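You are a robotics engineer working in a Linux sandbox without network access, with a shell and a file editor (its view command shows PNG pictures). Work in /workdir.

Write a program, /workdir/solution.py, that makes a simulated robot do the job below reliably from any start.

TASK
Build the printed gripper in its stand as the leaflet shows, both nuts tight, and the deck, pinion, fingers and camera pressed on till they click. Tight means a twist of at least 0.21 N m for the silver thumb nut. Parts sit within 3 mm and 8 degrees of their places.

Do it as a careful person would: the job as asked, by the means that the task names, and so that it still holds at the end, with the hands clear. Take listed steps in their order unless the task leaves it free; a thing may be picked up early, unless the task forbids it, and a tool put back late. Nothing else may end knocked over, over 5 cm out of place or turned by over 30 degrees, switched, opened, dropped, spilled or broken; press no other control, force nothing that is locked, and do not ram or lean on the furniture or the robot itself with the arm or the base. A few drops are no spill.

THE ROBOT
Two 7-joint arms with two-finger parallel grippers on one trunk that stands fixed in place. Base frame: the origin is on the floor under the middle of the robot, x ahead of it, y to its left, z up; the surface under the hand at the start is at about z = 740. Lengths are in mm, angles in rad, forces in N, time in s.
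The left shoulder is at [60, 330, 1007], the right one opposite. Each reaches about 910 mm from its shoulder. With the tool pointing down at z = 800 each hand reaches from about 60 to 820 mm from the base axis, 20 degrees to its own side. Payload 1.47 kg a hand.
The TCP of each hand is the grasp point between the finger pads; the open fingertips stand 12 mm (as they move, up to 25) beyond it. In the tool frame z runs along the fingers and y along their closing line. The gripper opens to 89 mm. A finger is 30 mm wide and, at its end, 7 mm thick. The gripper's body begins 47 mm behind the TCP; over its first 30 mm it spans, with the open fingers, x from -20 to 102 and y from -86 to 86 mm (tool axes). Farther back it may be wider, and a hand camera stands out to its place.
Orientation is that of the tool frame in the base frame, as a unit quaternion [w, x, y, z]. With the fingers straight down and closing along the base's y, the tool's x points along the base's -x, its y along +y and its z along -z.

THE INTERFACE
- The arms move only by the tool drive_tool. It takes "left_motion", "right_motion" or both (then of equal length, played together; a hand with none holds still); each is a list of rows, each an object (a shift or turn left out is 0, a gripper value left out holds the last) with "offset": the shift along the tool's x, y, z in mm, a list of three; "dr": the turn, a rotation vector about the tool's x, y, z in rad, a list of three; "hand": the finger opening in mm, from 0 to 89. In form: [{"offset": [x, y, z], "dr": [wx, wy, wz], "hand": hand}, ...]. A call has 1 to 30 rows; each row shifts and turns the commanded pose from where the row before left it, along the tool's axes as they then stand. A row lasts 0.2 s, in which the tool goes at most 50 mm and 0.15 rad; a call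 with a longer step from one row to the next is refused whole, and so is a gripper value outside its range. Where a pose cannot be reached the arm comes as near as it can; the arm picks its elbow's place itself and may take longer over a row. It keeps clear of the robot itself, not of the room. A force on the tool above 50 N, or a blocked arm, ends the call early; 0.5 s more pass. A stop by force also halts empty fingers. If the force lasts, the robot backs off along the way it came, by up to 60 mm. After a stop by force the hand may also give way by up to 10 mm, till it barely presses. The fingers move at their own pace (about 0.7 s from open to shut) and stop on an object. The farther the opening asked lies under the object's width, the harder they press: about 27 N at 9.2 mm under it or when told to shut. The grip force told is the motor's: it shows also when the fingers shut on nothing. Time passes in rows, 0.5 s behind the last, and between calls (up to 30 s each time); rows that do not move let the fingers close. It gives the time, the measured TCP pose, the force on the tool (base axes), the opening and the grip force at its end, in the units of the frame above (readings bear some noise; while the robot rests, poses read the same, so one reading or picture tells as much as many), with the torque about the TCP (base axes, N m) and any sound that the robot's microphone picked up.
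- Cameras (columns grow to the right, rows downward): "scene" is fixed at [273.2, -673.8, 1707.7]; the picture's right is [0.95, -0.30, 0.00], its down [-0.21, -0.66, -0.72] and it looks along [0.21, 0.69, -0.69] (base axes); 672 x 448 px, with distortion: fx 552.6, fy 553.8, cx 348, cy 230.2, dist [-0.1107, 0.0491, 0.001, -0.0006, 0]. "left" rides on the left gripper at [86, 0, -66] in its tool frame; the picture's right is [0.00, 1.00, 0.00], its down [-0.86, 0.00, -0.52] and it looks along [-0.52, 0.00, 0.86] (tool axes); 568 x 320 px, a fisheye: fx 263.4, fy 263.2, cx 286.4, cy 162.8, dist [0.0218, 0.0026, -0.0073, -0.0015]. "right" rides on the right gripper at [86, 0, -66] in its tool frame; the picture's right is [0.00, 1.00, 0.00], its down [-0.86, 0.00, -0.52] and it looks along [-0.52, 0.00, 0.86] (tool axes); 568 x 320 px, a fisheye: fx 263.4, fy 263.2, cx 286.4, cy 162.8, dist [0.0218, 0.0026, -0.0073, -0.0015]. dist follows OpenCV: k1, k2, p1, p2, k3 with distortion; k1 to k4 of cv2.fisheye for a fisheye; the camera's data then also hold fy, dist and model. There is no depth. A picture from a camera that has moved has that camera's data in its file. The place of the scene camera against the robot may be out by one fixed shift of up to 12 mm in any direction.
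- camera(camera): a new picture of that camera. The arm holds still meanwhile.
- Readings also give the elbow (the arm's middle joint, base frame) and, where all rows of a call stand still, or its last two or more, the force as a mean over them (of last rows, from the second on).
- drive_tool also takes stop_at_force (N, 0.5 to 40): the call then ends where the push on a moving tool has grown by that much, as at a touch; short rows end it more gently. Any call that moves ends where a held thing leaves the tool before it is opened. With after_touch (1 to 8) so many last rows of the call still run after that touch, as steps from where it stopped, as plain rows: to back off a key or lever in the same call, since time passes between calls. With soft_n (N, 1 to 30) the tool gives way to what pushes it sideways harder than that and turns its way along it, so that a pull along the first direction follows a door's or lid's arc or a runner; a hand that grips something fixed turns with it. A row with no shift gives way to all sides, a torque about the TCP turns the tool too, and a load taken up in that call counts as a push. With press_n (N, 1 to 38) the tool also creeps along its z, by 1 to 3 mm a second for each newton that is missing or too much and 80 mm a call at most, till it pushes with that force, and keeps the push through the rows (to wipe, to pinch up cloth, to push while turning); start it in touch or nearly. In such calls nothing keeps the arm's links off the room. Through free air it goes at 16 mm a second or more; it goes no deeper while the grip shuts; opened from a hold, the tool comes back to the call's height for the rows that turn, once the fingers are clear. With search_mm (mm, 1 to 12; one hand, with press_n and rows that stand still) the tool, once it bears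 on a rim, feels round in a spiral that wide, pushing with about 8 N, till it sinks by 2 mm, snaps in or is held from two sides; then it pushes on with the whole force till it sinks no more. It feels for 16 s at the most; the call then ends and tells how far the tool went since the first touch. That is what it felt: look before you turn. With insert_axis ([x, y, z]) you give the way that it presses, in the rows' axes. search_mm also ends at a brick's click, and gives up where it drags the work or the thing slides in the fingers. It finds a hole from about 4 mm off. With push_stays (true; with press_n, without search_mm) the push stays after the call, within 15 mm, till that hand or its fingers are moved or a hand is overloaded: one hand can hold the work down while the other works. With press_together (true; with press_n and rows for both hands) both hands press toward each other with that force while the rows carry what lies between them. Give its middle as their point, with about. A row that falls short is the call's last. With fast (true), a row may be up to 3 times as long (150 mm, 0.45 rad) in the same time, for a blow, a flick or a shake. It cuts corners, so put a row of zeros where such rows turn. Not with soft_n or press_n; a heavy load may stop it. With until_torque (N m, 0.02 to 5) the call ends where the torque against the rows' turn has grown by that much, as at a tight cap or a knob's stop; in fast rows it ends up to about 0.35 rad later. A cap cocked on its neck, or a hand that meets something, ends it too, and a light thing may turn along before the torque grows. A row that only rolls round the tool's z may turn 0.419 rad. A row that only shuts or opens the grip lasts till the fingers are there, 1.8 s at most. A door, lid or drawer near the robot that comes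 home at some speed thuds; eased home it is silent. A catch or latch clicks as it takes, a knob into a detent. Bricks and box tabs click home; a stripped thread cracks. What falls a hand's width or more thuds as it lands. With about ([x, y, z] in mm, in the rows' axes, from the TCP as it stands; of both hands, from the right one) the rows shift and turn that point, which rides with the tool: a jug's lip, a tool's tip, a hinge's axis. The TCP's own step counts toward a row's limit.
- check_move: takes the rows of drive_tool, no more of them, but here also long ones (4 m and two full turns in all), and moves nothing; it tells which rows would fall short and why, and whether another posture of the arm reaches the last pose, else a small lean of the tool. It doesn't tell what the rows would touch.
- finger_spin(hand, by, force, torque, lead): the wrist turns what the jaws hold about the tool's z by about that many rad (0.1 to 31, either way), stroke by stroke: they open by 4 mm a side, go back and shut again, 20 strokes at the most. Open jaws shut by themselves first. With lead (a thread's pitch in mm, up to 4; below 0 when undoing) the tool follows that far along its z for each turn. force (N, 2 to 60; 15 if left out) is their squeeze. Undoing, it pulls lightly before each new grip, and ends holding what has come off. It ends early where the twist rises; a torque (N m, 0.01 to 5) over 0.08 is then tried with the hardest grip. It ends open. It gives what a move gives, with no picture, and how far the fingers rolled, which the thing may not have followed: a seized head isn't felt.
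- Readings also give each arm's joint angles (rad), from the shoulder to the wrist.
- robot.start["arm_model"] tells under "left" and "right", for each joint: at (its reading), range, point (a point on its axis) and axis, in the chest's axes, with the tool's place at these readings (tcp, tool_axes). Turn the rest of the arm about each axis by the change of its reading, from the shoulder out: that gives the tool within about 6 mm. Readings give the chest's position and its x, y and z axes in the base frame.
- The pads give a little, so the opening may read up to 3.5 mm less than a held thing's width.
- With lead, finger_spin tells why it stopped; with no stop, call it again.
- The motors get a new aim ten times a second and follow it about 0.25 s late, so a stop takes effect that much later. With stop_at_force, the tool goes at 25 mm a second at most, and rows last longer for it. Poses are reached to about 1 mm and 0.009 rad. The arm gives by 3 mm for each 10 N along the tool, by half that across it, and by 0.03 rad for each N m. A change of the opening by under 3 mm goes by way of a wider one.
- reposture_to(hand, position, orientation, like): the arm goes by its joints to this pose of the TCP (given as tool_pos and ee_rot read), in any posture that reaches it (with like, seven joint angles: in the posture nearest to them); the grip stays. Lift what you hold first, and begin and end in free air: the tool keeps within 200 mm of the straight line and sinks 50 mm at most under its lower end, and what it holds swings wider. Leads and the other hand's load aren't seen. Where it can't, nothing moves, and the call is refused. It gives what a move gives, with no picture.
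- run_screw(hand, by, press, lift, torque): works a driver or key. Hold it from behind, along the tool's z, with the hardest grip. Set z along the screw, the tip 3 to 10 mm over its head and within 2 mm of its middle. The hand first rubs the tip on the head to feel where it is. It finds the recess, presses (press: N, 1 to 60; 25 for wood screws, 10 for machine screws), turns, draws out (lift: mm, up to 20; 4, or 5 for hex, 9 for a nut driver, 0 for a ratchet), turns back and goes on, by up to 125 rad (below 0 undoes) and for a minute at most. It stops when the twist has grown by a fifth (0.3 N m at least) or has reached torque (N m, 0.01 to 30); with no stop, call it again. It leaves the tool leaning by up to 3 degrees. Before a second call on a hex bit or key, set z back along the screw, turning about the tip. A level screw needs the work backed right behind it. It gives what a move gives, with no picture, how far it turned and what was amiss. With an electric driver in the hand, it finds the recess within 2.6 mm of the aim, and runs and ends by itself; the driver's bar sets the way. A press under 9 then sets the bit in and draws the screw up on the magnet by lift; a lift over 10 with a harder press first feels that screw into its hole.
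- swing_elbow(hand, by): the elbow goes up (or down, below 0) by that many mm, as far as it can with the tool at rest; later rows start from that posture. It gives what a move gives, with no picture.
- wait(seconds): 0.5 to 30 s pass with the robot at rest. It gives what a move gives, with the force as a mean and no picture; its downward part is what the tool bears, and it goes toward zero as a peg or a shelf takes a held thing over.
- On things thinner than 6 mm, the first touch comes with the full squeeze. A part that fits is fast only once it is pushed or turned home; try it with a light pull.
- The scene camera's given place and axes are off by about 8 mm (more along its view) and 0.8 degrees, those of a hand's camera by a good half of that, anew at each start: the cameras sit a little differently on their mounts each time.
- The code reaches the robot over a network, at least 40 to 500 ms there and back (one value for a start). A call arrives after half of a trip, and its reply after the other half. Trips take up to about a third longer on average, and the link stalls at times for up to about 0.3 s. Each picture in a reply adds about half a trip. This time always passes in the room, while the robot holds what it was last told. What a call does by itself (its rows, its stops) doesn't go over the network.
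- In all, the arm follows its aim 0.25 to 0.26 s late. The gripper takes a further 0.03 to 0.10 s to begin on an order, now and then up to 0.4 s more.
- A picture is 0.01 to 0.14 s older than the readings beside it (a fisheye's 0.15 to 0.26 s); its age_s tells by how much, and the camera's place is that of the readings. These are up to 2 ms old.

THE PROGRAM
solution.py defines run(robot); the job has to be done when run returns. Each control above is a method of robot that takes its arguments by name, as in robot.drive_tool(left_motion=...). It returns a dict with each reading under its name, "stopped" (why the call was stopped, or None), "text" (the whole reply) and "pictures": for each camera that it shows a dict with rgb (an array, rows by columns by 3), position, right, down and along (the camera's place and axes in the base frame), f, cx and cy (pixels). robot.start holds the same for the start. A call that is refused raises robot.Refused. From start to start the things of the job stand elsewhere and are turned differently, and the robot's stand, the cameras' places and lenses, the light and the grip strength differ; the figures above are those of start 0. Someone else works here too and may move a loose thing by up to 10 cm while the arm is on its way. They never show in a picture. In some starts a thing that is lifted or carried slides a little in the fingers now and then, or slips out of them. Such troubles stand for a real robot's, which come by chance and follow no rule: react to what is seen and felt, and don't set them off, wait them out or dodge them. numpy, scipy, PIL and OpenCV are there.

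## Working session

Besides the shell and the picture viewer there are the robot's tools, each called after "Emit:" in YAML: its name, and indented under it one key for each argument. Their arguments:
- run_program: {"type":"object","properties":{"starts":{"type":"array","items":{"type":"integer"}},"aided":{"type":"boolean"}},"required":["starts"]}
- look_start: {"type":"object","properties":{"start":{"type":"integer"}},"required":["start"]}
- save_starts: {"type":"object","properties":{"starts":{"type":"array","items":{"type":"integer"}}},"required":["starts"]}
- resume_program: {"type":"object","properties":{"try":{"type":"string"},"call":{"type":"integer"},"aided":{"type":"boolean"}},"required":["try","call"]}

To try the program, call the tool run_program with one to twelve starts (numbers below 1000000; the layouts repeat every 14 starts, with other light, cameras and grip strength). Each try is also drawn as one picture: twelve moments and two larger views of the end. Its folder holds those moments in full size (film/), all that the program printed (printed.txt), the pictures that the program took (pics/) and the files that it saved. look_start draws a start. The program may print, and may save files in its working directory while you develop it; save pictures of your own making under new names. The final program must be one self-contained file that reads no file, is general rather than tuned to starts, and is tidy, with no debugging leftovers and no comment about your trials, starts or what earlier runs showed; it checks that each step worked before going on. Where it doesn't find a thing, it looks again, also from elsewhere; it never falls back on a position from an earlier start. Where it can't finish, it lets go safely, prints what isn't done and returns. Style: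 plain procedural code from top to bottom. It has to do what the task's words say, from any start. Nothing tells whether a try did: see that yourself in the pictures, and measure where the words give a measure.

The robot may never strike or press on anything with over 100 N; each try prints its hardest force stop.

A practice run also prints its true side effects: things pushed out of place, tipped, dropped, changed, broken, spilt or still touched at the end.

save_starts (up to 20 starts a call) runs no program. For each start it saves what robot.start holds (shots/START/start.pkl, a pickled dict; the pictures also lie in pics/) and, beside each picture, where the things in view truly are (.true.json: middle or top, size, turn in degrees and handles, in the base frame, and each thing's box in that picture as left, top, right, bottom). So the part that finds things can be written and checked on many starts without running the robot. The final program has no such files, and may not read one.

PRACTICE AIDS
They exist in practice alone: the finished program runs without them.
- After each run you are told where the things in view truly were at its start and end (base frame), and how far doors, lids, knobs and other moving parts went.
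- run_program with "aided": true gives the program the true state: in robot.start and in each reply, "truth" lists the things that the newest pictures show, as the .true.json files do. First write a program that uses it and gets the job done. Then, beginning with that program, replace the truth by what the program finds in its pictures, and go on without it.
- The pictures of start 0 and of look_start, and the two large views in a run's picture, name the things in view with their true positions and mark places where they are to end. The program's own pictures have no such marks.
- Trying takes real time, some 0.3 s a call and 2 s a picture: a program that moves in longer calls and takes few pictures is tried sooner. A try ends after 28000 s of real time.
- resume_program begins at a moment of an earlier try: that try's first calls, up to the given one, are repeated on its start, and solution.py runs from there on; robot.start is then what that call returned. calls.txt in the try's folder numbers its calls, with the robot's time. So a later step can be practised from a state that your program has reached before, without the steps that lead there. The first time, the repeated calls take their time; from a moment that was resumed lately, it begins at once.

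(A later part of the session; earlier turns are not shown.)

```bash
cd /workdir; ls dev runs | head -150; cat dev/go.sh dev/build.sh dev/hooks.py dev/drops.py dev/rt.py dev/lg.sh
```

```text
dev:
arm.py
build.sh
c1.py
c2.py
c3.py
c4.py
c5.py
c6.py
c7.py
c8.py
dims.py
drops.py
drops_021.py
e1.py
e2.py
e3.py
ed.py
f1.py
f2.py
f3.py
f4.py
f5.py
f6.py
fit1.pkl
fit2.pkl
fit3.pkl
fitdev.py
g1.py
g2.py
g3.py
g4.py
g5.py
g6.py
geo.py
go.sh
h1.py
h2.py
hooks.py
k1.py
k2.py
k3.py
k4.py
k5.py
k6.py
k7.py
k8.py
k9.py
lg.sh
m1.py
m2.py
m3.py
m4.py
m5.py
m6.py
m7.py
m8.py
m9.py
models0.py
n1.py
n2.py
n3.py
n4.py
ortho.py
p1.py
p2.py
p3.py
p4.py
rt.py
sheet.py
v.py
v2.py
vw.py
x1.py
x2.py
x3.py
xlib.py

runs:
002_start0
003_start2
004_start0
004_start13
004_start2
004_start6
005_start0
005_start1
005_start10
005_start11
005_start2
005_start3
005_start4
005_start5
005_start6
005_start7
005_start8
005_start9
006_start3
006_start6
007_start3
008_start3
009_start3
010_start3
011_start3
012_start3
013_start3
014_start3
015_start3
016_start3
017_start3
018_start3
019_start3
020_start0
020_start1
020_start10
020_start11
020_start12
020_start13
020_start2
020_start4
020_start5
020_start6
020_start8
020_start9
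021_start0
021_start10
021_start11
021_start12
021_start13
021_start3
021_start7
021_start8
021_start9
022_start14
022_start15
022_start16
022_start17
022_start18
022_start19
022_start20
022_start22
022_start24
023_start20
023_start21
023_start22
023_start23
023_start25
023_start26
023_start27
#!/bin/bash
# go.sh LAST [run checkpointname]  -> builds the dev program; prints the call to resume at
cd /workdir
R=None
if [ -n "$2" ]; then f=$(ls runs/$2/state_*_$3.pkl.gz | tail -1); R="'/workdir/$f'"; echo "resume $2 call $(basename $f | cut -d_ -f2)"; fi
sed -i "s|^RESUME = .*|RESUME = $R|; s|^LAST = .*|LAST = '$1'|" dev/x2.py
dev/build.sh x2.py
#!/bin/bash
# build.sh            -> final program
# build.sh a.py b.py  -> src + hooks + extra dev files
cd /workdir
if [ $# -eq 0 ]; then cat src/[0-9]*.py > solution.py; else (cat src/[0-9]*.py dev/hooks.py; for f in "$@"; do cat dev/$f; done) > solution.py; fi
python3 -m py_compile solution.py && wc -l solution.py

# ================================================================ dev hooks
import pickle, time, os, resource
np.set_printoptions(precision=2, suppress=True, linewidth=170)
DEV = dict(views=[], calls=0, log=open('dev.txt', 'w'), tag='')
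def say(*a): print(f"[{DEV['calls']}]", *a, file=DEV['log'], flush=True)
def six(T): return np.r_[T[:3, 3], rotvec(T)]
_command, _as_view = command, as_view
def command(name, **a):
    t = time.time()
    try: r = _command(name, **a)
    except Trouble as e:
        DEV['calls'] += 'refused' not in str(e); say('LOST', name, e, W['read'].get('heard'), W['read']['left_tool_pos'], W['read']['right_tool_pos'], W['read']['time_s']); raise
    DEV['calls'] += 1
    h = a.get('hand') or ('right' if 'right_motion' in a else 'left' if 'left_motion' in a else DEV.get('hand', 'left')); DEV['hand'] = h
    if 'truth' in r: DEV['truth'] = r['truth']
    extra = [l for l in r['text'].split('\n') if l and not l.split(':')[0] in r and not l.startswith(('truth', 'chest'))]
    extra += [f'{k}={r[k]}' for k in r if k not in W['robot'].start and not k.startswith(('left joints', 'right joints', 'left_mean', 'right_mean', 'stopped', 'truth', 'pictures', 'text'))]
    if name != 'wait' or extra:
        say(f"  {name[:5]} {h[0]} n={len(a.get(h + '_motion', []))}", {k: v for k, v in a.items() if k not in ('left_motion', 'right_motion', 'position', 'orientation', 'like', 'hand')} or '',
            r[h + '_tool_pos'], 'F', r[h + '_force'], 'M', r[h + '_moment'], 'w', r[h + '_grip_width'], r[h + '_finger_force'], (r['stopped'] or '').replace('the force on the tool changed by as much as was asked', 'TOUCH').split('; the commanded')[0].replace('stopped in ', '').replace(' (left hand)', ''), ' | '.join(extra)[:300])
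    return r
def as_view(hand, picture):
    v = _as_view(hand, picture); v['tag'] = f"{len(DEV['views'])}:{DEV['tag']}"
    DEV['views'].append(0)
    with open('views.pkl', 'ab') as f: pickle.dump({k: v[k] for k in v if k != 'tone'} | dict(things=[dict(t) for t in W.get('things', [])], truth=DEV.get('truth')), f)
    return v
_look = look
_start_up = start_up
def start_up(robot):
    class R:
        def __getattr__(self, n): return getattr(robot, n)
        def camera(self, **a):
            r = robot.camera(**a)
            if 'truth' in r: DEV['truth'] = r['truth']
            return r
    _start_up(R())
def look(hand):
    v = _look(hand); DEV['calls'] += 1; say('  picture', v['tag']); return v
def state(): return {k: v for k, v in W.items() if k not in ('robot', 'read', 'room')} | dict(room=np.round(W['room']).astype(np.int16))
def checkpoint(name):
    import gzip
    pickle.dump(state(), gzip.open(f"state_{DEV['calls']}_{name}.pkl.gz", 'wb')); say('CHECKPOINT', name, f'cpu {time.process_time():.0f}s', resource.getrusage(0).ru_maxrss // 1024, 'MB', time.strftime('%T'))
def dump(): pickle.dump(dict(views=None, W=state()), open('log.pkl', 'wb'))
def resume(robot, path):
    import gzip
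    start_up(robot); W.update(pickle.load(gzip.open(path, 'rb')), read=robot.start); W['room'] = W['room'].astype(np.float32); [t.setdefault('perched', False) for t in W['things']]
    DEV['calls'] = int(path.split('state_')[1].split('_')[0])
def told(kind):
    S = inv(W['stand'])
    for t in DEV.get('truth', []):
        if t['name'].split()[-1] == kind: say('   truth', kind, apply(S, t['centre']).round(1), 'yaw', wrap(t['yaw'] - heading(W['stand'])).round(), 'tilt', t['tilt'], t['foot_top_z'])
def true_of(kind): return [(t['centre'], t['tilt']) for t in DEV.get('truth') or [] if t['name'].split()[-1] == kind]
def wrapped(name):
    f = globals()[name]
    def g(*a, **k):
        t = time.process_time(); before = a[0].get('in_hand') if a and isinstance(a[0], dict) else None
        before2 = a[0]['pose'] @ a[1]['grip'] if name == 'shut_on' else None
        r = f(*a, **k); t = time.process_time() - t
        if name == 'plan_fetch': say(name, a[0]['kind'], f'{t:.0f}s', r and (r['hand'], 'tilt', round(lean(a[0]['pose'] @ r['grip'] @ DOWN)), 'w', r['width'], 'to', r['landing'][0][:2, 3].round(), 'lean', round(lean(r['landing'][0]))))
        elif name == 'inspect': say('inspect', a[0]['kind'], round(a[0]['score'], 2), r[:2, 3].round(), 'lean', round(lean(r)), 'moved', round(apart(r, a[0]['pose']), 1))
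        elif name == 'check_hold' and before is not a[0]['in_hand']: say('SLID', a[0]['kind'], six(shift(z=-15) @ a[0]['in_hand'] @ inv(before) @ shift(z=15)).round(1))
        elif name == 'line_up': say('line_up', six(inv(a[1]['pose'] @ a[2]) @ r)[[0, 1, 5]].round(1))
        elif name == 'seen_at': say('seen_at', six(inv(a[1]) @ r[0])[[0, 1, 5]].round(1), round(r[1], 2))
        elif name == 'off_seat' and DEV.get('off') != DEV['calls']: DEV['off'] = DEV['calls']; say('off', r.round(1))
        elif name == 'find_things': say('found', f'{t:.0f}s', [(x['kind'], x['pose'][:2, 3].round().tolist(), round(lean(x['pose'])), round(float(x['score']), 2)) for x in W['things'] if not x['fixed'] and not x['hand']], 'missing', [k for k in COUNTS if missing(k)])
        elif name == 'study': say('study', a[0]['kind'], f'{t:.0f}s', round(a[0]['score'], 2), apply(a[0]['pose'], SHAPES[a[0]['kind']]['middle']).round(), 'lean', round(lean(a[0]['pose'])), 'TRUE', true_of(a[0]['kind']))
        elif name == 'find_fallen': say('find_fallen', f'{t:.0f}s', [(round(x['score'], 2), apply(x['pose'], SHAPES[x['kind']]['middle']).round(), 'lean', round(lean(x['pose']))) for x in W['things'] if x['perched']], 'TRUE', true_of(a[0]))
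        elif name == 'is_astray':
            k_, o_ = a[0]['kind'], known(a[0]); c_ = climb(k_, a[1], a[2], o_)
            say('is_astray', k_, r, f'{t:.0f}s', len(a[2]), round(judge(k_, a[1], a[2], o_, (1, 1, 1, 2, 2, 2))[0], 2), round(c_[0], 2), six(shift(*-SHAPES[k_]['middle']) @ inv(a[1]) @ c_[1] @ shift(*SHAPES[k_]['middle'])).round(1))
        elif name == 'shut_on' and apart(a[2], before2) > 1: say('SLIDE IN', a[0]['kind'], r, round(apart(a[2], before2)), 'tilt', round(lean(before2 @ DOWN)))
        elif name == 'tighten': say('tighten', r)
        elif name == 'is_caught': say('is_caught', r, round(a[1], 1), [(k, W['read'][k]) for k in W['read'] if k.startswith('left') and 'force' in k])
        elif name == 'find_stand': say('find_stand', r, [six(W['camera_error'][h]).round(1) for h in HANDS])
        return r
    globals()[name] = g
for _n in ('plan_fetch', 'inspect', 'check_hold', 'line_up', 'seen_at', 'off_seat', 'find_things', 'tighten', 'study', 'find_fallen', 'is_caught', 'find_stand', 'is_astray', 'shut_on'): wrapped(_n)

_print = print
def print(*a, **k):
    _print(*a, **k)
    if 'file' not in k:
        say('PRINT', *a); say('  TRUTH', [(t['name'].split()[-1], t['centre'], t['tilt']) for t in DEV.get('truth', []) if t['name'].split()[-1] == DEV['tag'].split()[-1]]); DEV['troubles'] = DEV.get('troubles', 0) + 1
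        if DEV['troubles'] > DEV.get('max', 99): DEV['max'] = 99; raise RuntimeError('enough')
DROPS = {
 42: {'hide': [('pinion', 92, -20, 0), ('rack', -8, -62, 0)]},
 43: {'hide': [('tip', -92, 22, 0), ('nut', 10, -59, 0)]},
 44: {'hide': [('camera', -70, -38, 0), ('rack', 90, -30, 1)]},
 45: {'hide': [('nut', -76, -30, 0), ('tip', 70, -32, 1)]},
 46: {'hide': [('pinion', -68, 32, 0), ('mast', 85, -35, 1), ('tip', 4, -60, 0)]},
 47: {'hide': [('finger', -88, -42, 1), ('board', 85, -42, 0), ('camera', 15, 59, 0)]},
}
"""dev: load the run-time code with stubs, and logged pictures as views"""
import glob,pickle,json,os
os.environ['OMP_NUM_THREADS']='1'
for _f in sorted(glob.glob('/workdir/src/[0-9]*.py')): exec(compile(open(_f).read(),_f,'exec'))
from sheet import sheet
np.set_printoptions(precision=2,suppress=True,linewidth=170)
def reset(): W.clear(); W.update(bias={h:np.zeros(3) for h in HANDS},aim={},camera_error={h:np.eye(4) for h in HANDS},table=740.,wood={})
def setread(h,p,R,w):
    q=Rotation.from_matrix(R).as_quat(); W.setdefault('read',{}).update({h+'_tool_pos':p,h+'_ee_rot':[q[3],*q[:3]],h+'_grip_width':w})
if 'tool_pose' not in globals():
    def tool_pose(h):
        q=W['read'][h+'_ee_rot']; T=shift(*W['read'][h+'_tool_pos']); T[:3,:3]=Rotation.from_quat([*q[1:],q[0]]).as_matrix(); return T
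    def opening_of(h): return W['read'][h+'_grip_width']
def logview(d):
    h=d['hand']; setread(h,*d['poses'][h],d['w'][h]); v=as_view(h,d); v['tag']=d['tag']; return v
def startviews(s):
    st=pickle.load(open(f'/workdir/shots/{s}/start.pkl','rb')); W['read']=st
    return [dict(as_view(h,st['pictures'][h]),tag='start_'+h) for h in HANDS]
def loadlog(run): return [logview(d) for d in pickle.load(open(f'/workdir/runs/{run}/log.pkl','rb')) if d['hand']!='scene']
def truepose(t):
    k=t['name'].split()[-1]; s=SHAPES[k]; R=turn(z=t['yaw'])@(turn(x=90) if t['tilt']==90 else np.eye(4))
    T=shift(*t['centre'])@R@shift(*-s['middle']); 
    if k not in('cover','mast'): T[2,3]+=740-apply(T,s['corners'])[:,2].min()
    return k,T
def truths(s):
    T={}
    for c in ['left','right','scene']:
        for t in json.load(open(f'/workdir/shots/{s%14}/pics/000_{c}.true.json'))['things']: T[(t['name'],tuple(t['centre']))]=t
    return [truepose(t) for t in T.values()]
def draw(view,things,out=None,gamma=.7,others=(),pad=16):
    o=view['rgb'][:,:,::-1]; U=[pixels(view,apply(inv(camera_pose(view))@T,visible_edges(k,T,view,others)[0])) for k,T in things]
    A=np.vstack(U) if U else np.zeros((0,2))
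    if out and len(A): c=(A.min(0)+A.max(0))/2;k=out/(np.ptp(A,axis=0).max()+pad);size=(out,out)
    else: c=np.array([284,160]);k=1.5;size=(852,480)
    M=np.array([[-k,0,size[0]/2+k*c[0]],[0,-k,size[1]/2+k*c[1]]])
    o=(255*(np.clip(cv2.warpAffine(o,M,size,flags=cv2.INTER_CUBIC),0,255)/255)**gamma).astype(np.uint8)
    for u in A@M[:,:2].T+M[:,2]: cv2.circle(o,tuple(np.round(u*8).astype(int)),6,(0,255,0),-1,cv2.LINE_AA,3)
    cv2.putText(o,view.get('tag',''),(3,14),0,0.45,(0,255,255),1); return o
def loadrun(run):
    d=pickle.load(open(f'/workdir/runs/{run}/log.pkl','rb')); reset(); W.update(d['W']); W['room']=W['room'].astype(np.float32); W.setdefault('fallen',set()); W.setdefault('mistaken',[]); [t.setdefault('perched',False) for t in W['things']]
    if d['views'] is None:
        d['views']=[]
        with open(f'/workdir/runs/{run}/views.pkl','rb') as f:
            while f.peek(1): d['views'].append(pickle.load(f))
    for v in d['views']: v['tone']=np.sqrt(v['rgb'].astype(np.float32)*255)
    return d['views']
def six(T): return np.r_[T[:3,3],rotvec(T)]
def loadcal(s):
    A=loadrun(f'005_start{s}'); S,W['camera_error']=pickle.load(open(f'/workdir/tmp/cal{s}.pkl','rb')); W['table']=S[2,3]; W['wood']={}; W['stand']=S
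    for v in A:
        for k in [k for k in v if k in('grid','tints') or isinstance(k,tuple)]: del v[k]
    return [v for v in A if 'survey' in v['tag']],A
def picviews(run,sel=slice(None),opening=89):
    out=[]
    for f in sorted(f for f in glob.glob(f'/workdir/runs/{run}/pics/*.png') if '/000_' not in f)[sel]:
        h=f.split('_')[-1][:-4]; p=json.load(open(f[:-3]+'json')); p['rgb']=cv2.imread(f)[:,:,::-1].copy()
        W['read'][h+'_grip_width']=opening; out.append(dict(as_view(h,p),tag=f.split('/')[-1][:-4]))
    return out
def ready_from_pics(run):
    """replays get_ready on the pictures of a final-build run"""
    global survey_views,look_at
    class R: start=pickle.load(open('/workdir/shots/0/start.pkl','rb'))
    W.clear(); start_up(R); V=picviews(run,slice(0,19)); a,b=survey_views,look_at
    close={h:[v for v in V[9:] if v['hand']==h] for h in HANDS}; close['left']=close['left'][:7]
    survey_views=lambda o=0:V[:9]; look_at=lambda h,*x:close[h].pop(0) if close[h] else None
    get_ready(); survey_views,look_at=a,b
    return V
def roommap(extra=()):
    g=terrain(1); o=cv2.applyColorMap(np.clip((g-W['table'])*2,0,255).astype(np.uint8),cv2.COLORMAP_VIRIDIS)
    return np.ascontiguousarray(o[::-1,::-1])
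#!/bin/bash
# lg.sh run [from-step]: condensed log
sed -n "/===== $2/,\$p" /workdir/runs/$1/dev.txt | grep -v "  picture" | awk '!/^\[[0-9]+\]   (repos|drive|wait)/ || /heard|press_n|row [0-9]|stopped/' | sed -E "s/'stop_at_force'/sf/; s/ +/ /g; s/-0\. /0 /g; s/0\. /0 /g" | cut -c1-${3:-210}
```

```bash
cd /workdir; cat dev/x2.py dev/vw.py dev/ed.py; dev/lg.sh 028_start42 pinion | head -70
```

```text
RESUME = None
MAX = 14
LAST = 'camera'
DROPS = {}
try: exec(open('/workdir/dev/drops.py').read())
except OSError: pass
START = int(os.getcwd().split('start')[-1]) if 'start' in os.getcwd() else -1
MINE = dict(DROPS.get(START, {})); RNG = np.random.default_rng(START + 7)
def drop(thing):
    say('DROP', thing['kind']); W['robot'].drive_tool(left_motion=[dict(hand=min(89, thing['width'] + 25))]); DEV['calls'] += 1
    forget(thing); W['fallen'].add(thing['kind']); W['aim'].clear(); command('wait', seconds=1); raise Trouble('dropped on purpose')
_line_up = line_up
def line_up(thing, support, offset, depth):
    how = MINE.pop(DEV['tag'], None)
    if how == 'b':
        x, y = free_spots(thing, ())[0]; T = shift(x, y, W['table'] + 125) @ turn(z=RNG.uniform(120, 240)) @ turn(y=RNG.uniform(35, 60)) @ turn(x=RNG.uniform(-15, 15)) @ DOWN
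        travel('left', T); drop(thing)
    goal = _line_up(thing, support, offset, depth)
    if how == 'c': thing['in_hand'] = thing['in_hand'] @ shift(RNG.choice([-6.3, 6.3])); say('SHIFTED')
    if how == 'a':
        move('left', shift(*RNG.uniform(-6, 6, 2)) @ aim_of('left')); drop(thing)
    return goal
_cmd2 = command
def command(name, **a):
    r = _cmd2(name, **a)
    if name == 'finger_spin' and a['by'] > 0 and MINE.pop('bind', None): r['stopped'] = 'the twist at the wrist rose to the torque asked for'; say('BIND')
    return r
_make_room = make_room
def make_room():
    if 'hidden' not in DEV: _make_room()
def hide(kind, x, y, side):
    for _ in range(3):
        try:
            thing = min((t for t in loose_parts(kind) if not t.get('hidden')), key=lambda t: apart(t['pose'], W['stand'])); skin = SHAPES[kind]['skin']
            grounds = terrain(2, thing), skyline(thing)
            for plan in itertools.islice(ways_to_fetch(thing, thing['pose'], (side_rests if side else upright_rests)(kind)), 60):
                rest, w = plan['rest'], plan['width']; G = inv(rest) @ raised(rest @ plan['release'], drop_at(rest @ plan['release'], w))
                P = next((P for a in RNG.permutation(24) * 15 for P in [W['stand'] @ shift(x, y) @ turn(z=a) @ rest] if headroom(apply(P, skin), grounds[0]) > -1 and workable(plan['hand'], P @ G, w, 4, grounds, apply(inv(G), skin)) is not None), None)
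                if P is not None: break
            else: return say('HIDE no way', kind)
            if take(thing, plan):
                set_down(thing, P, P @ G); thing['hidden'] = True; return say('HIDDEN', kind, six(inv(W['stand']) @ P).round())
        except Trouble as e: say('HIDE', e); free_hands(); look_again(0, kind, W['stand'])
def run(robot):
    import traceback
    DEV['max'] = MAX
    try:
        if RESUME: resume(robot, RESUME)
        else:
            start_up(robot); DEV['tag'] = 'ready'; get_ready(); dump(); checkpoint('ready')
        for step in STEPS:
            if step[0] in W['built'] or step[1] not in W['built']: continue
            DEV['tag'] = step[0]; say('=====', step[0])
            if step[0] == 'deck' and 'hide' in MINE:
                make_room(); DEV['hidden'] = 1
                for h in MINE['hide']: hide(*h)
            if step[0] == 'pinion':
                for t in [t for t in W['things'] if t.get('hidden')]: forget(t); W['fallen'].add(t['kind'])
            try: build_step(*step)
            except Trouble as e:
                print('FAILED', e); dump()
                if step[0] in ('motor', 'pinion', 'cover'): break
                free_hands(); continue
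            told(step[0].split()[-1]); dump(); checkpoint(step[0].replace(' ', ''))
            if step[0] == LAST: break
        clear_hands()
        DEV['max'] = 99; print('undone', [name for name, *_ in STEPS if not W["built"].get(name, {}).get("done")])
    except Exception:
        DEV['max'] = 99; say(traceback.format_exc()); print(traceback.format_exc()[-200:])
    dump()
"""vw.py run size idx[:kinds] ... : overlay of the things known after each view"""
from rt import *
import sys
V=loadrun(sys.argv[1]); size=int(sys.argv[2]); ims=[]
for a in sys.argv[3:]:
    i,*k=a.split(':'); i=int(i)%len(V); v=V[i]; th=V[i+1]['things'] if i+1<len(V) else W['things']
    if k and k[0].startswith('-'): th=v['things']; k=[k[0][1:]]
    P=[(t['kind'],v['tool']@t['in_hand'] if t['hand']==v['hand'] and v['things'][n].get('hand') else t['pose']) for n,t in enumerate(th) if k and t['kind'] in k[0].split(',')]
    P=[p for p in P if np.linalg.norm(p[1][:3,3]-v['tool'][:3,3])<170]
    ims.append(draw(v,P,size if P else None,others=[]))
sheet(ims,min(len(ims),max(1,1400//ims[0].shape[1])),'/workdir/tmp/o.png')
def sub(f,a,b,n=1):
    f='/workdir/src/'+f; s=open(f).read(); assert s.count(a)>=1,(f,a); assert n==0 or s.count(a)==n,(f,a,s.count(a)); open(f,'w').write(s.replace(a,b))
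def fn(f,name,new):
    """replace a top-level function (up to the next top-level statement)"""
    import re
    f='/workdir/src/'+f; s=open(f).read(); a=s.index('\ndef '+name+'(')+1; m=re.compile(r'\n\n\n(?=\S)|\n*\Z').search(s,a)
    open(f,'w').write(s[:a]+new.strip('\n')+(s[m.start():] if s[m.start():].strip() else '\n'))
[257] ===== pinion
[257] PRINT pinion: no pinion was seen
[257] TRUTH [('pinion', [586.0, 48.0, 751.0], 0)]
[292] found 3s [('finger', [568.0, 298.0], 0, 0.77), ('tip', [501.0, 271.0], 0, 0.74), ('board', [509.0, -41.0], 90, 0.74), ('mast', [766.0, -106.0], 0, 0.71), ('tip', [430.0, 187.0], 0, 0.7), ('cover', [370.0,
[302] study pinion 2s 0.67 [585. 48. 751.] lean 0 TRUE [([586.0, 48.0, 751.0], 0)]
[312] study rack 5s 0.59 [391. 0 759.] lean 0 TRUE [([392.0, -1.0, 759.0], 0), ([544.0, 148.0, 759.0], 0)]
[322] study rack 6s 0.6 [543. 148. 759.] lean 0 TRUE [([392.0, -1.0, 759.0], 0), ([544.0, 148.0, 759.0], 0)]
[322] plan_fetch pinion 6s ('left', 'tilt', 0, 'w', np.float64(16.11125470496603), 'to', array([490., 60.]), 'lean', 0)
[328] PRINT pinion: the pinion is not as it was
[328] TRUTH [('pinion', [586.0, 48.0, 751.0], 0)]
[363] found 0s [('pinion', [585.0, 48.0], 0, 0.78), ('finger', [568.0, 298.0], 0, 0.76), ('nut', [567.0, -14.0], 0, 0.72), ('mast', [766.0, -106.0], 0, 0.72), ('rack', [543.0, 148.0], 0, 0.71), ('tip', [430.0, 
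[373] study pinion 2s 0.68 [585. 48. 751.] lean 0 TRUE [([586.0, 48.0, 751.0], 0)]
[373] plan_fetch pinion 4s ('left', 'tilt', 0, 'w', np.float64(16.11125470496603), 'to', array([490., 60.]), 'lean', 0)
[379] PRINT pinion: the pinion is not as it was
[379] TRUTH [('pinion', [586.0, 48.0, 751.0], 0)]
[414] found 0s [('finger', [568.0, 298.0], 0, 0.8), ('rack', [543.0, 148.0], 0, 0.79), ('pinion', [586.0, 48.0], 0, 0.78), ('tip', [501.0, 271.0], 0, 0.74), ('board', [508.0, -41.0], 90, 0.73), ('cover', [370.0
[424] study pinion 2s 0.67 [585. 48. 751.] lean 0 TRUE [([586.0, 48.0, 751.0], 0)]
[424] plan_fetch pinion 4s ('left', 'tilt', 0, 'w', np.float64(16.11125470496603), 'to', array([490., 60.]), 'lean', 0)
[430] PRINT pinion: the pinion is not as it was
[430] TRUTH [('pinion', [586.0, 48.0, 751.0], 0)]
[465] found 0s [('pinion', [586.0, 48.0], 0, 0.77), ('finger', [568.0, 298.0], 0, 0.75), ('tip', [430.0, 187.0], 0, 0.72), ('nut', [682.0, 113.0], 0, 0.69), ('rack', [543.0, 148.0], 0, 0.69), ('mast', [766.0, -
[475] study pinion 2s 0.66 [585. 48. 751.] lean 0 TRUE [([586.0, 48.0, 751.0], 0)]
[475] plan_fetch pinion 4s ('left', 'tilt', 0, 'w', np.float64(16.11125470496603), 'to', array([490., 60.]), 'lean', 0)
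[481] PRINT pinion: the pinion is not as it was
[481] TRUTH [('pinion', [586.0, 48.0, 751.0], 0)]
[516] found 0s [('finger', [568.0, 298.0], 0, 0.8), ('pinion', [586.0, 48.0], 0, 0.77), ('rack', [543.0, 148.0], 0, 0.75), ('cover', [370.0, -222.0], 0, 0.74), ('board', [508.0, -40.0], 90, 0.74), ('tip', [501.
[526] study pinion 2s 0.7 [585. 48. 751.] lean 0 TRUE [([586.0, 48.0, 751.0], 0)]
[526] plan_fetch pinion 5s ('left', 'tilt', 0, 'w', np.float64(16.11125470496603), 'to', array([490., 60.]), 'lean', 0)
[532] PRINT pinion: the pinion is not as it was
[532] TRUTH [('pinion', [586.0, 48.0, 751.0], 0)]
[567] found 0s [('pinion', [586.0, 48.0], 0, 0.77), ('tip', [429.0, 187.0], 0, 0.74), ('finger', [568.0, 298.0], 0, 0.72), ('rack', [543.0, 148.0], 0, 0.71), ('nut', [567.0, -14.0], 0, 0.7), ('mast', [766.0, -1
[577] study pinion 2s 0.68 [586. 48. 751.] lean 0 TRUE [([586.0, 48.0, 751.0], 0)]
[577] plan_fetch pinion 5s ('left', 'tilt', 0, 'w', np.float64(16.11125470496603), 'to', array([490., 60.]), 'lean', 0)
[583] PRINT pinion: the pinion is not as it was
[583] TRUTH [('pinion', [586.0, 48.0, 751.0], 0)]
[583] PRINT FAILED the pinion could not be put in
[583] TRUTH [('pinion', [586.0, 48.0, 751.0], 0)]
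[590] PRINT undone ['pinion', 'back rack', 'front rack', 'cover', 'right nut', 'left nut', 'right finger', 'left finger', 'right tip', 'left tip', 'board', 'mast', 'camera']
[590] TRUTH [('pinion', [586.0, 48.0, 751.0], 0)]
```

```bash
cd /workdir; dev/lg.sh 028_start47 board | head -80
```

```text
[852] ===== board
[857] inspect board 0.67 [ 547. -111.] lean 90 moved 0.3
[884] line_up [ 0.6 -0.3 -0.1]
[887] drive l n=23 {sf: 5} [652.1, 139.1, 842.9] F [-1.6, 0.0, 1.0] M [0.02, 0.09, -0.03] w 35.8 25.3 row 20: TOUCH 
[887] off [-0.5 -0.5 2.3]
[888] drive l n=7 {'press_n': 10, 'soft_n': 2} [655.0, 139.2, 841.1] F [0.7, 1.0, 9.5] M [0.06, 0.15, -0.14] w 35.8 25.3 
[889] off [ 2.2 -0.2 1.1]
[890] drive l n=7 {'press_n': 20, 'soft_n': 2} [663.6, 139.2, 836.8] F [4.7, 0.6, 17.1] M [0.03, 0.28, 0.02] w 35.8 25.6 
[891] off [11.9 -0.7 -3.6]
[893] is_caught False 0.1 [('left_force', [-1.5, 1.5, 0.2]), ('left_mean force', [-1.21, 0.72, 0.1]), ('left_finger_force', 25.4)]
[893] off [12. -0.6 1.6]
[896] drive l n=23 {sf: 5} [653.3, 140.2, 852.4] F [0.1, 0.6, 1.4] M [0.01, -0.01, 0.0] w 35.8 25.0 row 11: TOUCH 
[896] off [ 1. 0.5 11.8]
[897] drive l n=7 {'press_n': 10, 'soft_n': 2} [656.4, 139.6, 851.1] F [1.9, 0.7, 8.8] M [0.02, 0.03, -0.01] w 35.8 25.4 
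[898] off [ 3.5 -0.3 10.7]
[900] is_caught False 0.1 [('left_force', [-0.7, -0.3, 0.7]), ('left_mean force', [0.17, 0.11, -0.14]), ('left_finger_force', 25.2)]
[900] off [ 4.7 0.2 16.3]
[903] drive l n=23 {sf: 5} [651.9, 140.6, 852.5] F [0.3, -0.4, 1.1] M [-0.02, -0.02, 0.0] w 35.8 25.3 row 12: TOUCH 
[903] off [-0.4 0.9 11.9]
[904] drive l n=7 {'press_n': 10, 'soft_n': 2} [655.0, 140.6, 851.1] F [1.4, 0.0, 9.6] M [-0.03, 0.03, -0.03] w 35.8 25.2 
[905] off [ 2.6 0.7 10.8]
[907] is_caught False 0.1 [('left_force', [0.1, 0.3, -0.7]), ('left_mean force', [-0.03, 0.3, -0.15]), ('left_finger_force', 25.7)]
[907] off [ 3.2 0.9 17.3]
[910] drive l n=23 {sf: 5} [653.4, 139.3, 852.5] F [-0.7, 0.2, 0.8] M [0.0, 0.02, -0.02] w 35.8 25.5 row 11: TOUCH 
[910] off [ 1.1 -0.3 11.9]
[911] drive l n=7 {'press_n': 10, 'soft_n': 2} [656.8, 139.3, 851.0] F [1.9, 0.7, 10.9] M [0.0, 0.06, -0.04] w 35.8 25.2 
[912] off [ 4.7 -0.5 10.7]
[914] is_caught False 0.1 [('left_force', [0.4, -0.1, -0.1]), ('left_mean force', [-0.05, 0.19, 0.03]), ('left_finger_force', 24.7)]
[914] off [ 5.2 -0.9 16.5]
[919] SLID board [-0.6 0 0.8 -0.1 8.7 0 ]
[919] line_up [ 0.6 -0.6 0 ]
[922] drive l n=23 {sf: 5} [649.1, 139.2, 853.0] F [-0.2, 0.5, 1.8] M [-0.03, 0.04, -0.03] w 35.8 25.6 row 12: TOUCH 
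[922] off [-0.2 -0.5 11.9]
[923] drive l n=7 {'press_n': 10, 'soft_n': 2} [653.3, 139.0, 841.4] F [-1.4, 1.9, 7.4] M [-0.01, 0.25, -0.01] w 35.8 25.6 
[924] off [ 3.6 -0.7 0.7]
[926] is_caught False -0.2 [('left_force', [-2.7, -0.3, 0.4]), ('left_mean force', [-2.7, 0.11, 0.14]), ('left_finger_force', 25.3)]
[926] off [ 3.3 -0.2 7. ]
[929] drive l n=23 {sf: 5} [650.0, 140.3, 853.7] F [-0.8, 0.4, 1.2] M [-0.04, 0.0, 0.01] w 35.8 25.0 row 12: TOUCH 
[929] off [ 1.1 0.4 12.5]
[930] drive l n=7 {'press_n': 10, 'soft_n': 2} [655.3, 140.5, 850.9] F [1.9, -1.1, 7.8] M [-0.02, -0.08, 0.03] w 35.8 25.4 
[931] off [6.4 0.7 9.9]
[933] is_caught False -0.2 [('left_force', [0.6, -0.1, 0.5]), ('left_mean force', [-0.06, 0.15, -0.06]), ('left_finger_force', 25.3)]
[933] off [ 6.6 0.7 16.6]
[936] drive l n=23 {sf: 5} [649.6, 140.3, 843.4] F [-0.5, 0.1, 2.3] M [0.05, 0.07, -0.01] w 35.8 25.9 row 23: TOUCH 
[936] off [0.6 0.4 2.2]
[937] drive l n=7 {'press_n': 10, 'soft_n': 2} [653.2, 139.6, 841.4] F [0.6, 1.4, 10.1] M [0.05, 0.14, -0.01] w 35.8 25.0 
[938] off [ 3.7 -0.3 0.6]
[940] is_caught False -0.2 [('left_force', [-2.3, -0.4, -0.3]), ('left_mean force', [-2.34, -0.52, 0.08]), ('left_finger_force', 24.8)]
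[940] off [ 4.2 -0.2 5.5]
[943] drive l n=23 {sf: 5} [649.1, 140.4, 853.0] F [-0.1, 0.0, 1.1] M [0.01, 0.03, 0.01] w 35.8 25.1 row 13: TOUCH 
[943] off [ 0.1 0.7 11.8]
[944] drive l n=7 {'press_n': 10, 'soft_n': 2} [653.1, 140.1, 841.4] F [0.1, 0.1, 8.2] M [0.0, 0.17, 0.0] w 35.8 25.1 
[945] off [3.8 0.3 0.6]
[947] is_caught False -0.2 [('left_force', [-2.2, -0.6, 0.3]), ('left_mean force', [-2.82, 0.14, 0.16]), ('left_finger_force', 25.0)]
[947] off [3.3 0.4 6.7]
[952] line_up [ 0.7 -0.7 -0.1]
[955] drive l n=23 {sf: 5} [649.2, 139.3, 843.7] F [0.4, 0.6, 1.5] M [-0.04, 0.04, 0.03] w 35.8 25.0 row 23: TOUCH 
[955] off [-0.1 -0.4 2.4]
[956] drive l n=7 {'press_n': 10, 'soft_n': 2} [653.7, 139.4, 841.4] F [0.1, -0.3, 9.3] M [-0.07, 0.22, -0.04] w 35.8 25.5 
[957] off [ 4.1 -0.3 0.5]
[959] is_caught False 0.1 [('left_force', [-2.7, 0.4, 0.0]), ('left_mean force', [-2.44, 0.25, 0.04]), ('left_finger_force', 24.8)]
[959] off [3.7 0 6.1]
[962] drive l n=23 {sf: 5} [649.6, 141.0, 853.5] F [0.1, -0.4, 0.9] M [-0.04, 0.03, 0.01] w 35.8 25.2 row 12: TOUCH 
[962] off [ 0.4 1.5 12.1]
[963] drive l n=7 {'press_n': 10, 'soft_n': 2} [655.4, 140.7, 850.5] F [2.3, 0.5, 8.3] M [0.2, -0.07, -0.06] w 35.8 24.8 
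[964] off [6.7 1.2 9.3]
[966] is_caught False 0.1 [('left_force', [0.0, 0.5, 0.5]), ('left_mean force', [0.01, 0.2, 0.17]), ('left_finger_force', 25.6)]
[966] off [ 7. 1.1 14.1]
[969] drive l n=23 {sf: 5} [651.5, 139.3, 853.5] F [-0.5, -0.1, 1.5] M [0.0, 0.03, -0.01] w 35.8 25.0 row 12: TOUCH 
[969] off [ 2.6 -0.4 12.1]
[970] drive l n=7 {'press_n': 10, 'soft_n': 2} [656.4, 139.1, 851.0] F [2.8, 0.8, 8.6] M [-0.03, -0.11, -0.01] w 35.8 25.1 
[971] off [ 7.4 -0.6 9.8]
[973] is_caught False 0.1 [('left_force', [0.7, -1.2, -0.3]), ('left_mean force', [0.42, 0.2, 0.15]), ('left_finger_force', 25.8)]
[973] off [ 7.1 -0.5 16.1]
[976] drive l n=23 {sf: 5} [648.9, 140.6, 843.8] F [-0.2, -0.5, 0.9] M [-0.03, 0.04, -0.01] w 35.8 24.8 row 23: TOUCH 
[976] off [0 0.9 2.4]
[977] drive l n=7 {'press_n': 10, 'soft_n': 2} [652.8, 139.9, 842.0] F [1.6, 0.3, 8.8] M [0.0, 0.08, 0.0] w 35.8 24.9 
[978] off [3.3 0.2 1.1]
[979] drive l n=7 {'press_n': 20, 'soft_n': 2} [660.8, 139.6, 838.7] F [0.4, 2.1, 19.2] M [0.04, 0.63, -0.08] w 35.8 25.5 
[980] off [ 9.9 -0.1 -2. ]
```

```bash
cd /workdir; dev/lg.sh 028_start47 board | sed -n 80,125p | cut -c1-180; for r in runs/02[2-58]_*; do echo -n "$(basename $r): "; sed -n '/===== board/,/===== mast/p' $r/dev.txt 2>/dev/null | grep -E "^\[[0-9]+\] off|truth board" | sed -E 's/^\[[0-9]+\] //; s/ +/ /g' | tr '\n' ' ' | cut -c1-260; echo; done
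```

```text
[980] off [ 9.9 -0.1 -2. ]
[982] is_caught False 0.1 [('left_force', [-2.0, -0.2, 0.3]), ('left_mean force', [-1.26, -0.3, 0.25]), ('left_finger_force', 25.4)]
[982] off [10.1 0.3 3.7]
[983] PRINT board: the board did not go in
[983] TRUTH [('board', [653.0, 140.0, 828.0], 11)]
[992] drive l n=12 {sf: 3} [470.9, 12.8, 790.1] F [-0.1, 0.0, -0.1] M [0.03, 0.03, -0.02] w 35.8 25.6 row 8: TOUCH 
[1027] found 1s [('camera', [685.0, 68.0], 0, 0.68), ('block', [791.0, -100.0], 0, 0.66), ('mast', [796.0, -132.0], 0, 0.66), ('board', [471.0, -67.0], 90, 0.66)] missing []
[1037] study board 1s 0.68 [470 -47. 747.] lean 90 TRUE [([471.0, -46.0, 746.0], 90)]
[1042] inspect board 0.78 [471. -66.] lean 90 moved 1.2
[1069] line_up [ 0.5 -0.6 0 ]
[1072] drive l n=23 {sf: 5} [651.3, 140.2, 841.9] F [-1.0, -0.9, 2.3] M [-0.05, 0.03, -0.03] w 36.1 26.0 row 22: TOUCH 
[1072] off [ 0.1 -0.1 0.8]
[1084] seen_at [-0.1 0.8 0 ] 0.55
[1084] is_astray board False 2s 3 0.38 0.52 [-0.4 1.2 -0.3 -0.7 0.5 0.6]
[1084] truth board [-0.7 38.2 72.9] yaw -0.0 tilt 1 [793.0, 833.0]
[1084] CHECKPOINT board cpu 188s 274 MB 14:25:26
[1084] ===== mast
[1084] plan_fetch mast 0s ('right', 'tilt', 15, 'w', 12, 'to', array([470., 20.]), 'lean', 0)
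[1089] inspect mast 0.76 [ 798. -132.] lean 0 moved 1.3
[1100] drive r n=12 {sf: 3} [467.1, 20.4, 791.9] F [-0.8, -0.4, 0.7] M [-0.01, -0.02, -0.01] w 12.1 26.3 row 10 (right hand): TOUCH 
[1107] inspect mast 0.64 [469. 19.] lean 0 moved 1.4
[1116] line_up [ 0.4 -0.5 0 ]
[1119] drive l n=23 {sf: 5} [561.6, 140.1, 854.9] F [-0.6, 0.4, 0.6] M [0.0, -0.03, 0.03] w 11.8 25.8 row 21: TOUCH 
[1119] off [-0.4 -0.1 -0.3]
[1131] seen_at [0 -0.3 -0.9] 0.62
[1131] is_astray mast False 2s 3 0.54 0.59 [ 0 -0.7 -0.6 -0.9 -0.8 -0.8]
[1131] truth mast [ -0.8 -37.8 82.9] yaw -1.0 tilt 0 [793.0, 852.0]
[1131] CHECKPOINT mast cpu 193s 274 MB 14:26:35
[1131] ===== camera
[1137] inspect camera 0.61 [686. 68.] lean 0 moved 0.7
[1147] line_up [0 0.3 0 ]
[1150] drive l n=20 {sf: 5} [568.9, 139.6, 872.2] F [-1.9, 0.0, 0.8] M [0.03, 0.06, 0.04] w 26.0 25.6 row 20: TOUCH heard=snap
[1150] off [ 0.7 -0.2 0.4]
[1154] seen_at [ 0 -0.5 0 ] 0.66
[1154] truth camera [ -0.8 -36.8 115.9] yaw -155.0 tilt 0 [843.0, 869.0]
[1154] CHECKPOINT camera cpu 194s 274 MB 14:27:11
[1161] PRINT undone []
[1161] TRUTH [('camera', [568.0, 140.0, 856.0], 0)]
022_start14: off [0.1 0.3 0.4]  truth board [-1.1 37.9 72.5] yaw 0.0 tilt 1 [793.0, 833.0] 

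022_start15: off [ 0.6 0.3 11.5] off [4.1 0.1 9.6] off [ 4.6 -0. 15.4] off [ 0.5 -0.6 11.5] off [-1.3 -0.4 1.5] off [ 1.2 -0.4 0.6]  truth board [ 1.2 35.3 72.9] yaw -0.0 tilt 4 [793.0, 833.0] 

022_start16: off [0.6 0.4 1.4] off [3.5 0.3 0.2]  truth board [-1.1 37.6 72.9] yaw 0.0 tilt 1 [793.0, 833.0] 

022_start17: off [ 0.1 -0.3 1. ] off [ 2.4 -0.2 -0.2]  truth board [-0. 39.3 72.5] yaw 0.0 tilt 4 [793.0, 833.0] 

022_start18: off [ 0.8 -0.2 11. ] off [0.1 0.5 1.8] off [ 2.7 -0.3 -0.4]  truth board [-0.5 36.4 72.8] yaw 0.0 tilt 2 [793.0, 833.0] 

022_start19: off [-0.5 -0.2 1.8] off [ 1.4 -0. 0.9]  truth board [-0.1 35.3 72.8] yaw 0.0 tilt 4 [793.0, 833.0] 

022_start20: 
022_start22: 
022_start24: off [-0.4 1.3 11.7] off [ 2. 1.1 10.8] off [ 2.3 1.6 15.8] off [ 0.6 -0.3 11.6] off [ 3.2 -0.5 11.3] off [ 3.3 0.2 16.5] off [0.2 0.2 1.2] off [2.2 0. 0.3]  truth board [-0.9 36.3 72.9] yaw 0.0 tilt 2 [793.0, 833.0] 

023_start20: off [-0. -0.6 10.5] off [ 2.7 -0.4 0.2]  truth board [ 0.6 38.8 72.6] yaw -0.0 tilt 4 [793.0, 833.0] 

023_start21: off [ 0.4 -0.1 0.1]  truth board [ 1.2 38.1 73. ] yaw -0.0 tilt 1 [793.0, 833.0] 

023_start22: off [-0.4 -0.6 2.2] off [ 2.2 -0.1 0.7]  truth board [-0.9 38.5 72.9] yaw 0.0 tilt 3 [793.0, 833.0] 

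023_start23: off [0.8 0. 1. ] off [2. 0.3 0.2]  truth board [ 1.4 37.5 72.7] yaw -1.0 tilt 2 [793.0, 833.0] 

023_start25: off [ 0.2 -0.2 1.3] off [ 2.5 -0.4 0.1]  truth board [ 0. 37.9 72.9] yaw -0.0 tilt 2 [793.0, 833.0] 

023_start26: off [ 1.1 -0.7 11.6] off [ 3.9 -0.6 10.2] off [ 4.4 -0.9 15.9] off [ 0.9 0.1 11.3] off [ 3.8 0. 10.3] off [ 4.6 -0.3 15.8] off [-0.4 -0.3 1.6] off [ 1.9 -0.1 0.6]  truth board [ 1.9 37.4 73.4] yaw -0.0 tilt 4 [793.0, 833.0] 

023_start27: off [ 0.2 -0.1 1.9] off [ 2.2 -0.2 0.9]  truth board [ 0.9 37.5 72.5] yaw -0.0 tilt 4 [793.0, 833.0] 

023_start28: off [-0.1 0.4 1.2] off [2.3 0.4 0.4]  truth board [-0.1 34.8 72.7] yaw 0.0 tilt 4 [793.0, 833.0] 

023_start29: off [-0.1 0.3 1.8] off [2.3 0.1 0.4]  truth board [-1.3 38.3 72.7] yaw 0.0 tilt 4 [793.0, 833.0] 

024_start28: off [ 0.2 -0.4 1.4] off [2.7 0. 0.5]  truth board [ 1. 34.7 72.9] yaw 0.0 tilt 4 [793.0, 833.0] 

024_start29: off [-0.1 0.4 2.6] off [2.6 0.2 1.4] off [11.6 -0.1 -2.8] off [12.6 -0. 1.5] off [ 0.4 -0.9 11.9] off [ 3.8 -1.7 11.5] off [ 4.3 -1.3 15.6] off [-0.9 -0.2 12. ] off [ 1.4 -0.2 11.1] off [ 2.1 -0.8 16.7] off [ 0.6 0.4 11.8] off [ 4.3 0.5 11.3] off [ 4.8 0.7 16.

024_start30: off [-0.2 -0. 0.9]  truth board [-0.6 36.8 72.6] yaw -0.0 tilt 4 [793.0, 833.0] 

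024_start32: off [-0.9 0.4 11.1] off [1.4 0.8 0.3]  truth board [ 0.1 36.6 72.8] yaw -0.0 tilt 4 [793.0, 833.0] 

024_start36: off [-0. -0.5 1.1] off [ 2.4 -0.3 0.2]  truth board [ 0.1 37.2 72.3] yaw 0.0 tilt 2 [793.0, 833.0] 

024_start37: off [ 1.1 -0.9 10.8] off [ 0.3 -0.2 0.9]  truth board [ 0.6 39.1 72.7] yaw -0.0 tilt 3 [793.0, 833.0] 

024_start39: off [-0.4 -0.3 1.6] off [ 2.3 -0.5 0.4]  truth board [ 0.4 38.4 72.5] yaw 0.0 tilt 3 [793.0, 833.0] 

024_start40: off [ 1.1 0.2 12.2] off [ 4.5 0.5 10.6] off [ 4.7 0.8 15.9] off [ 0.9 0.4 12.2] off [ 2.3 0.3 11.3] off [ 2.7 1.4 15.7] off [ 0.6 0. 12.1] off [ 4. 0.1 10.7] off [ 4.2 1. 15.8] off [-0.7 -0.4 12.1] off [-1.1 -0.4 2. ] off [ 1.2 -0.3 1. ] off [ 9.4 -0.3 -2. ] o

024_start41: off [-0.1 0.3 11.5] off [1.7 0.3 1.1] off [ 4.2 0.2 -0. ] off [3.6 0.1 3.4] off [ 0.9 -0.5 12.1] off [ 3.1 -0.5 11.5] off [ 3.7 -1.5 16.7] off [ 0.6 -1.1 12. ] off [ 2.4 -1.7 11.8] off [ 2.6 -1.2 16.9] off [-0.8 0. 11.6] off [0.7 0.1 1.5] off [3.1 0.2 0.1]  tr

025_start37: 
028_start42: 
028_start43: off [ 0.1 -0.1 0.5]  truth board [-0.7 38.8 72.8] yaw 0.0 tilt 1 [793.0, 833.0] 

028_start44: off [ 1.3 -0.2 1.7] off [3.6 0.1 1. ] off [3.4 0.1 6.5] off [ 0.2 -0.2 2.2] off [ 3. -0.2 1.2] off [11.8 -0.3 -3. ] off [12. -0.1 2.6] off [ 0.2 0.9 11.8] off [ 2.5 0.6 11.3] off [ 3.2 0.3 16.6] off [-0.5 -0.2 11.8] off [ 1.7 -0.3 11.4] off [ 2. 0.5 17. ] off 

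028_start45: off [ 1.2 0.6 10.9] off [4. 0.4 9.5] off [ 4.1 -0.2 15.2] off [ 1.1 -0.5 10.9] off [ 4. -0.7 9.5] off [ 4.8 -0.8 15. ] off [ 0.2 -0.8 11. ] off [ 3.3 -1. 9.7] off [ 4.1 -1.4 15.2] off [-0.4 0.5 10.9] off [1.9 0.7 8.2] off [ 5.7 0.7 -1.8] off [6.1 0.7 3.4] off 

028_start46: off [1. 0.4 0.4]  truth board [-0.2 36.8 72.6] yaw 0.0 tilt 4 [793.0, 833.0] 

028_start47: off [-0.5 -0.5 2.3] off [ 2.2 -0.2 1.1] off [11.9 -0.7 -3.6] off [12. -0.6 1.6] off [ 1. 0.5 11.8] off [ 3.5 -0.3 10.7] off [ 4.7 0.2 16.3] off [-0.4 0.9 11.9] off [ 2.6 0.7 10.8] off [ 3.2 0.9 17.3] off [ 1.1 -0.3 11.9] off [ 4.7 -0.5 10.7] off [ 5.2 -0.9 16.
```

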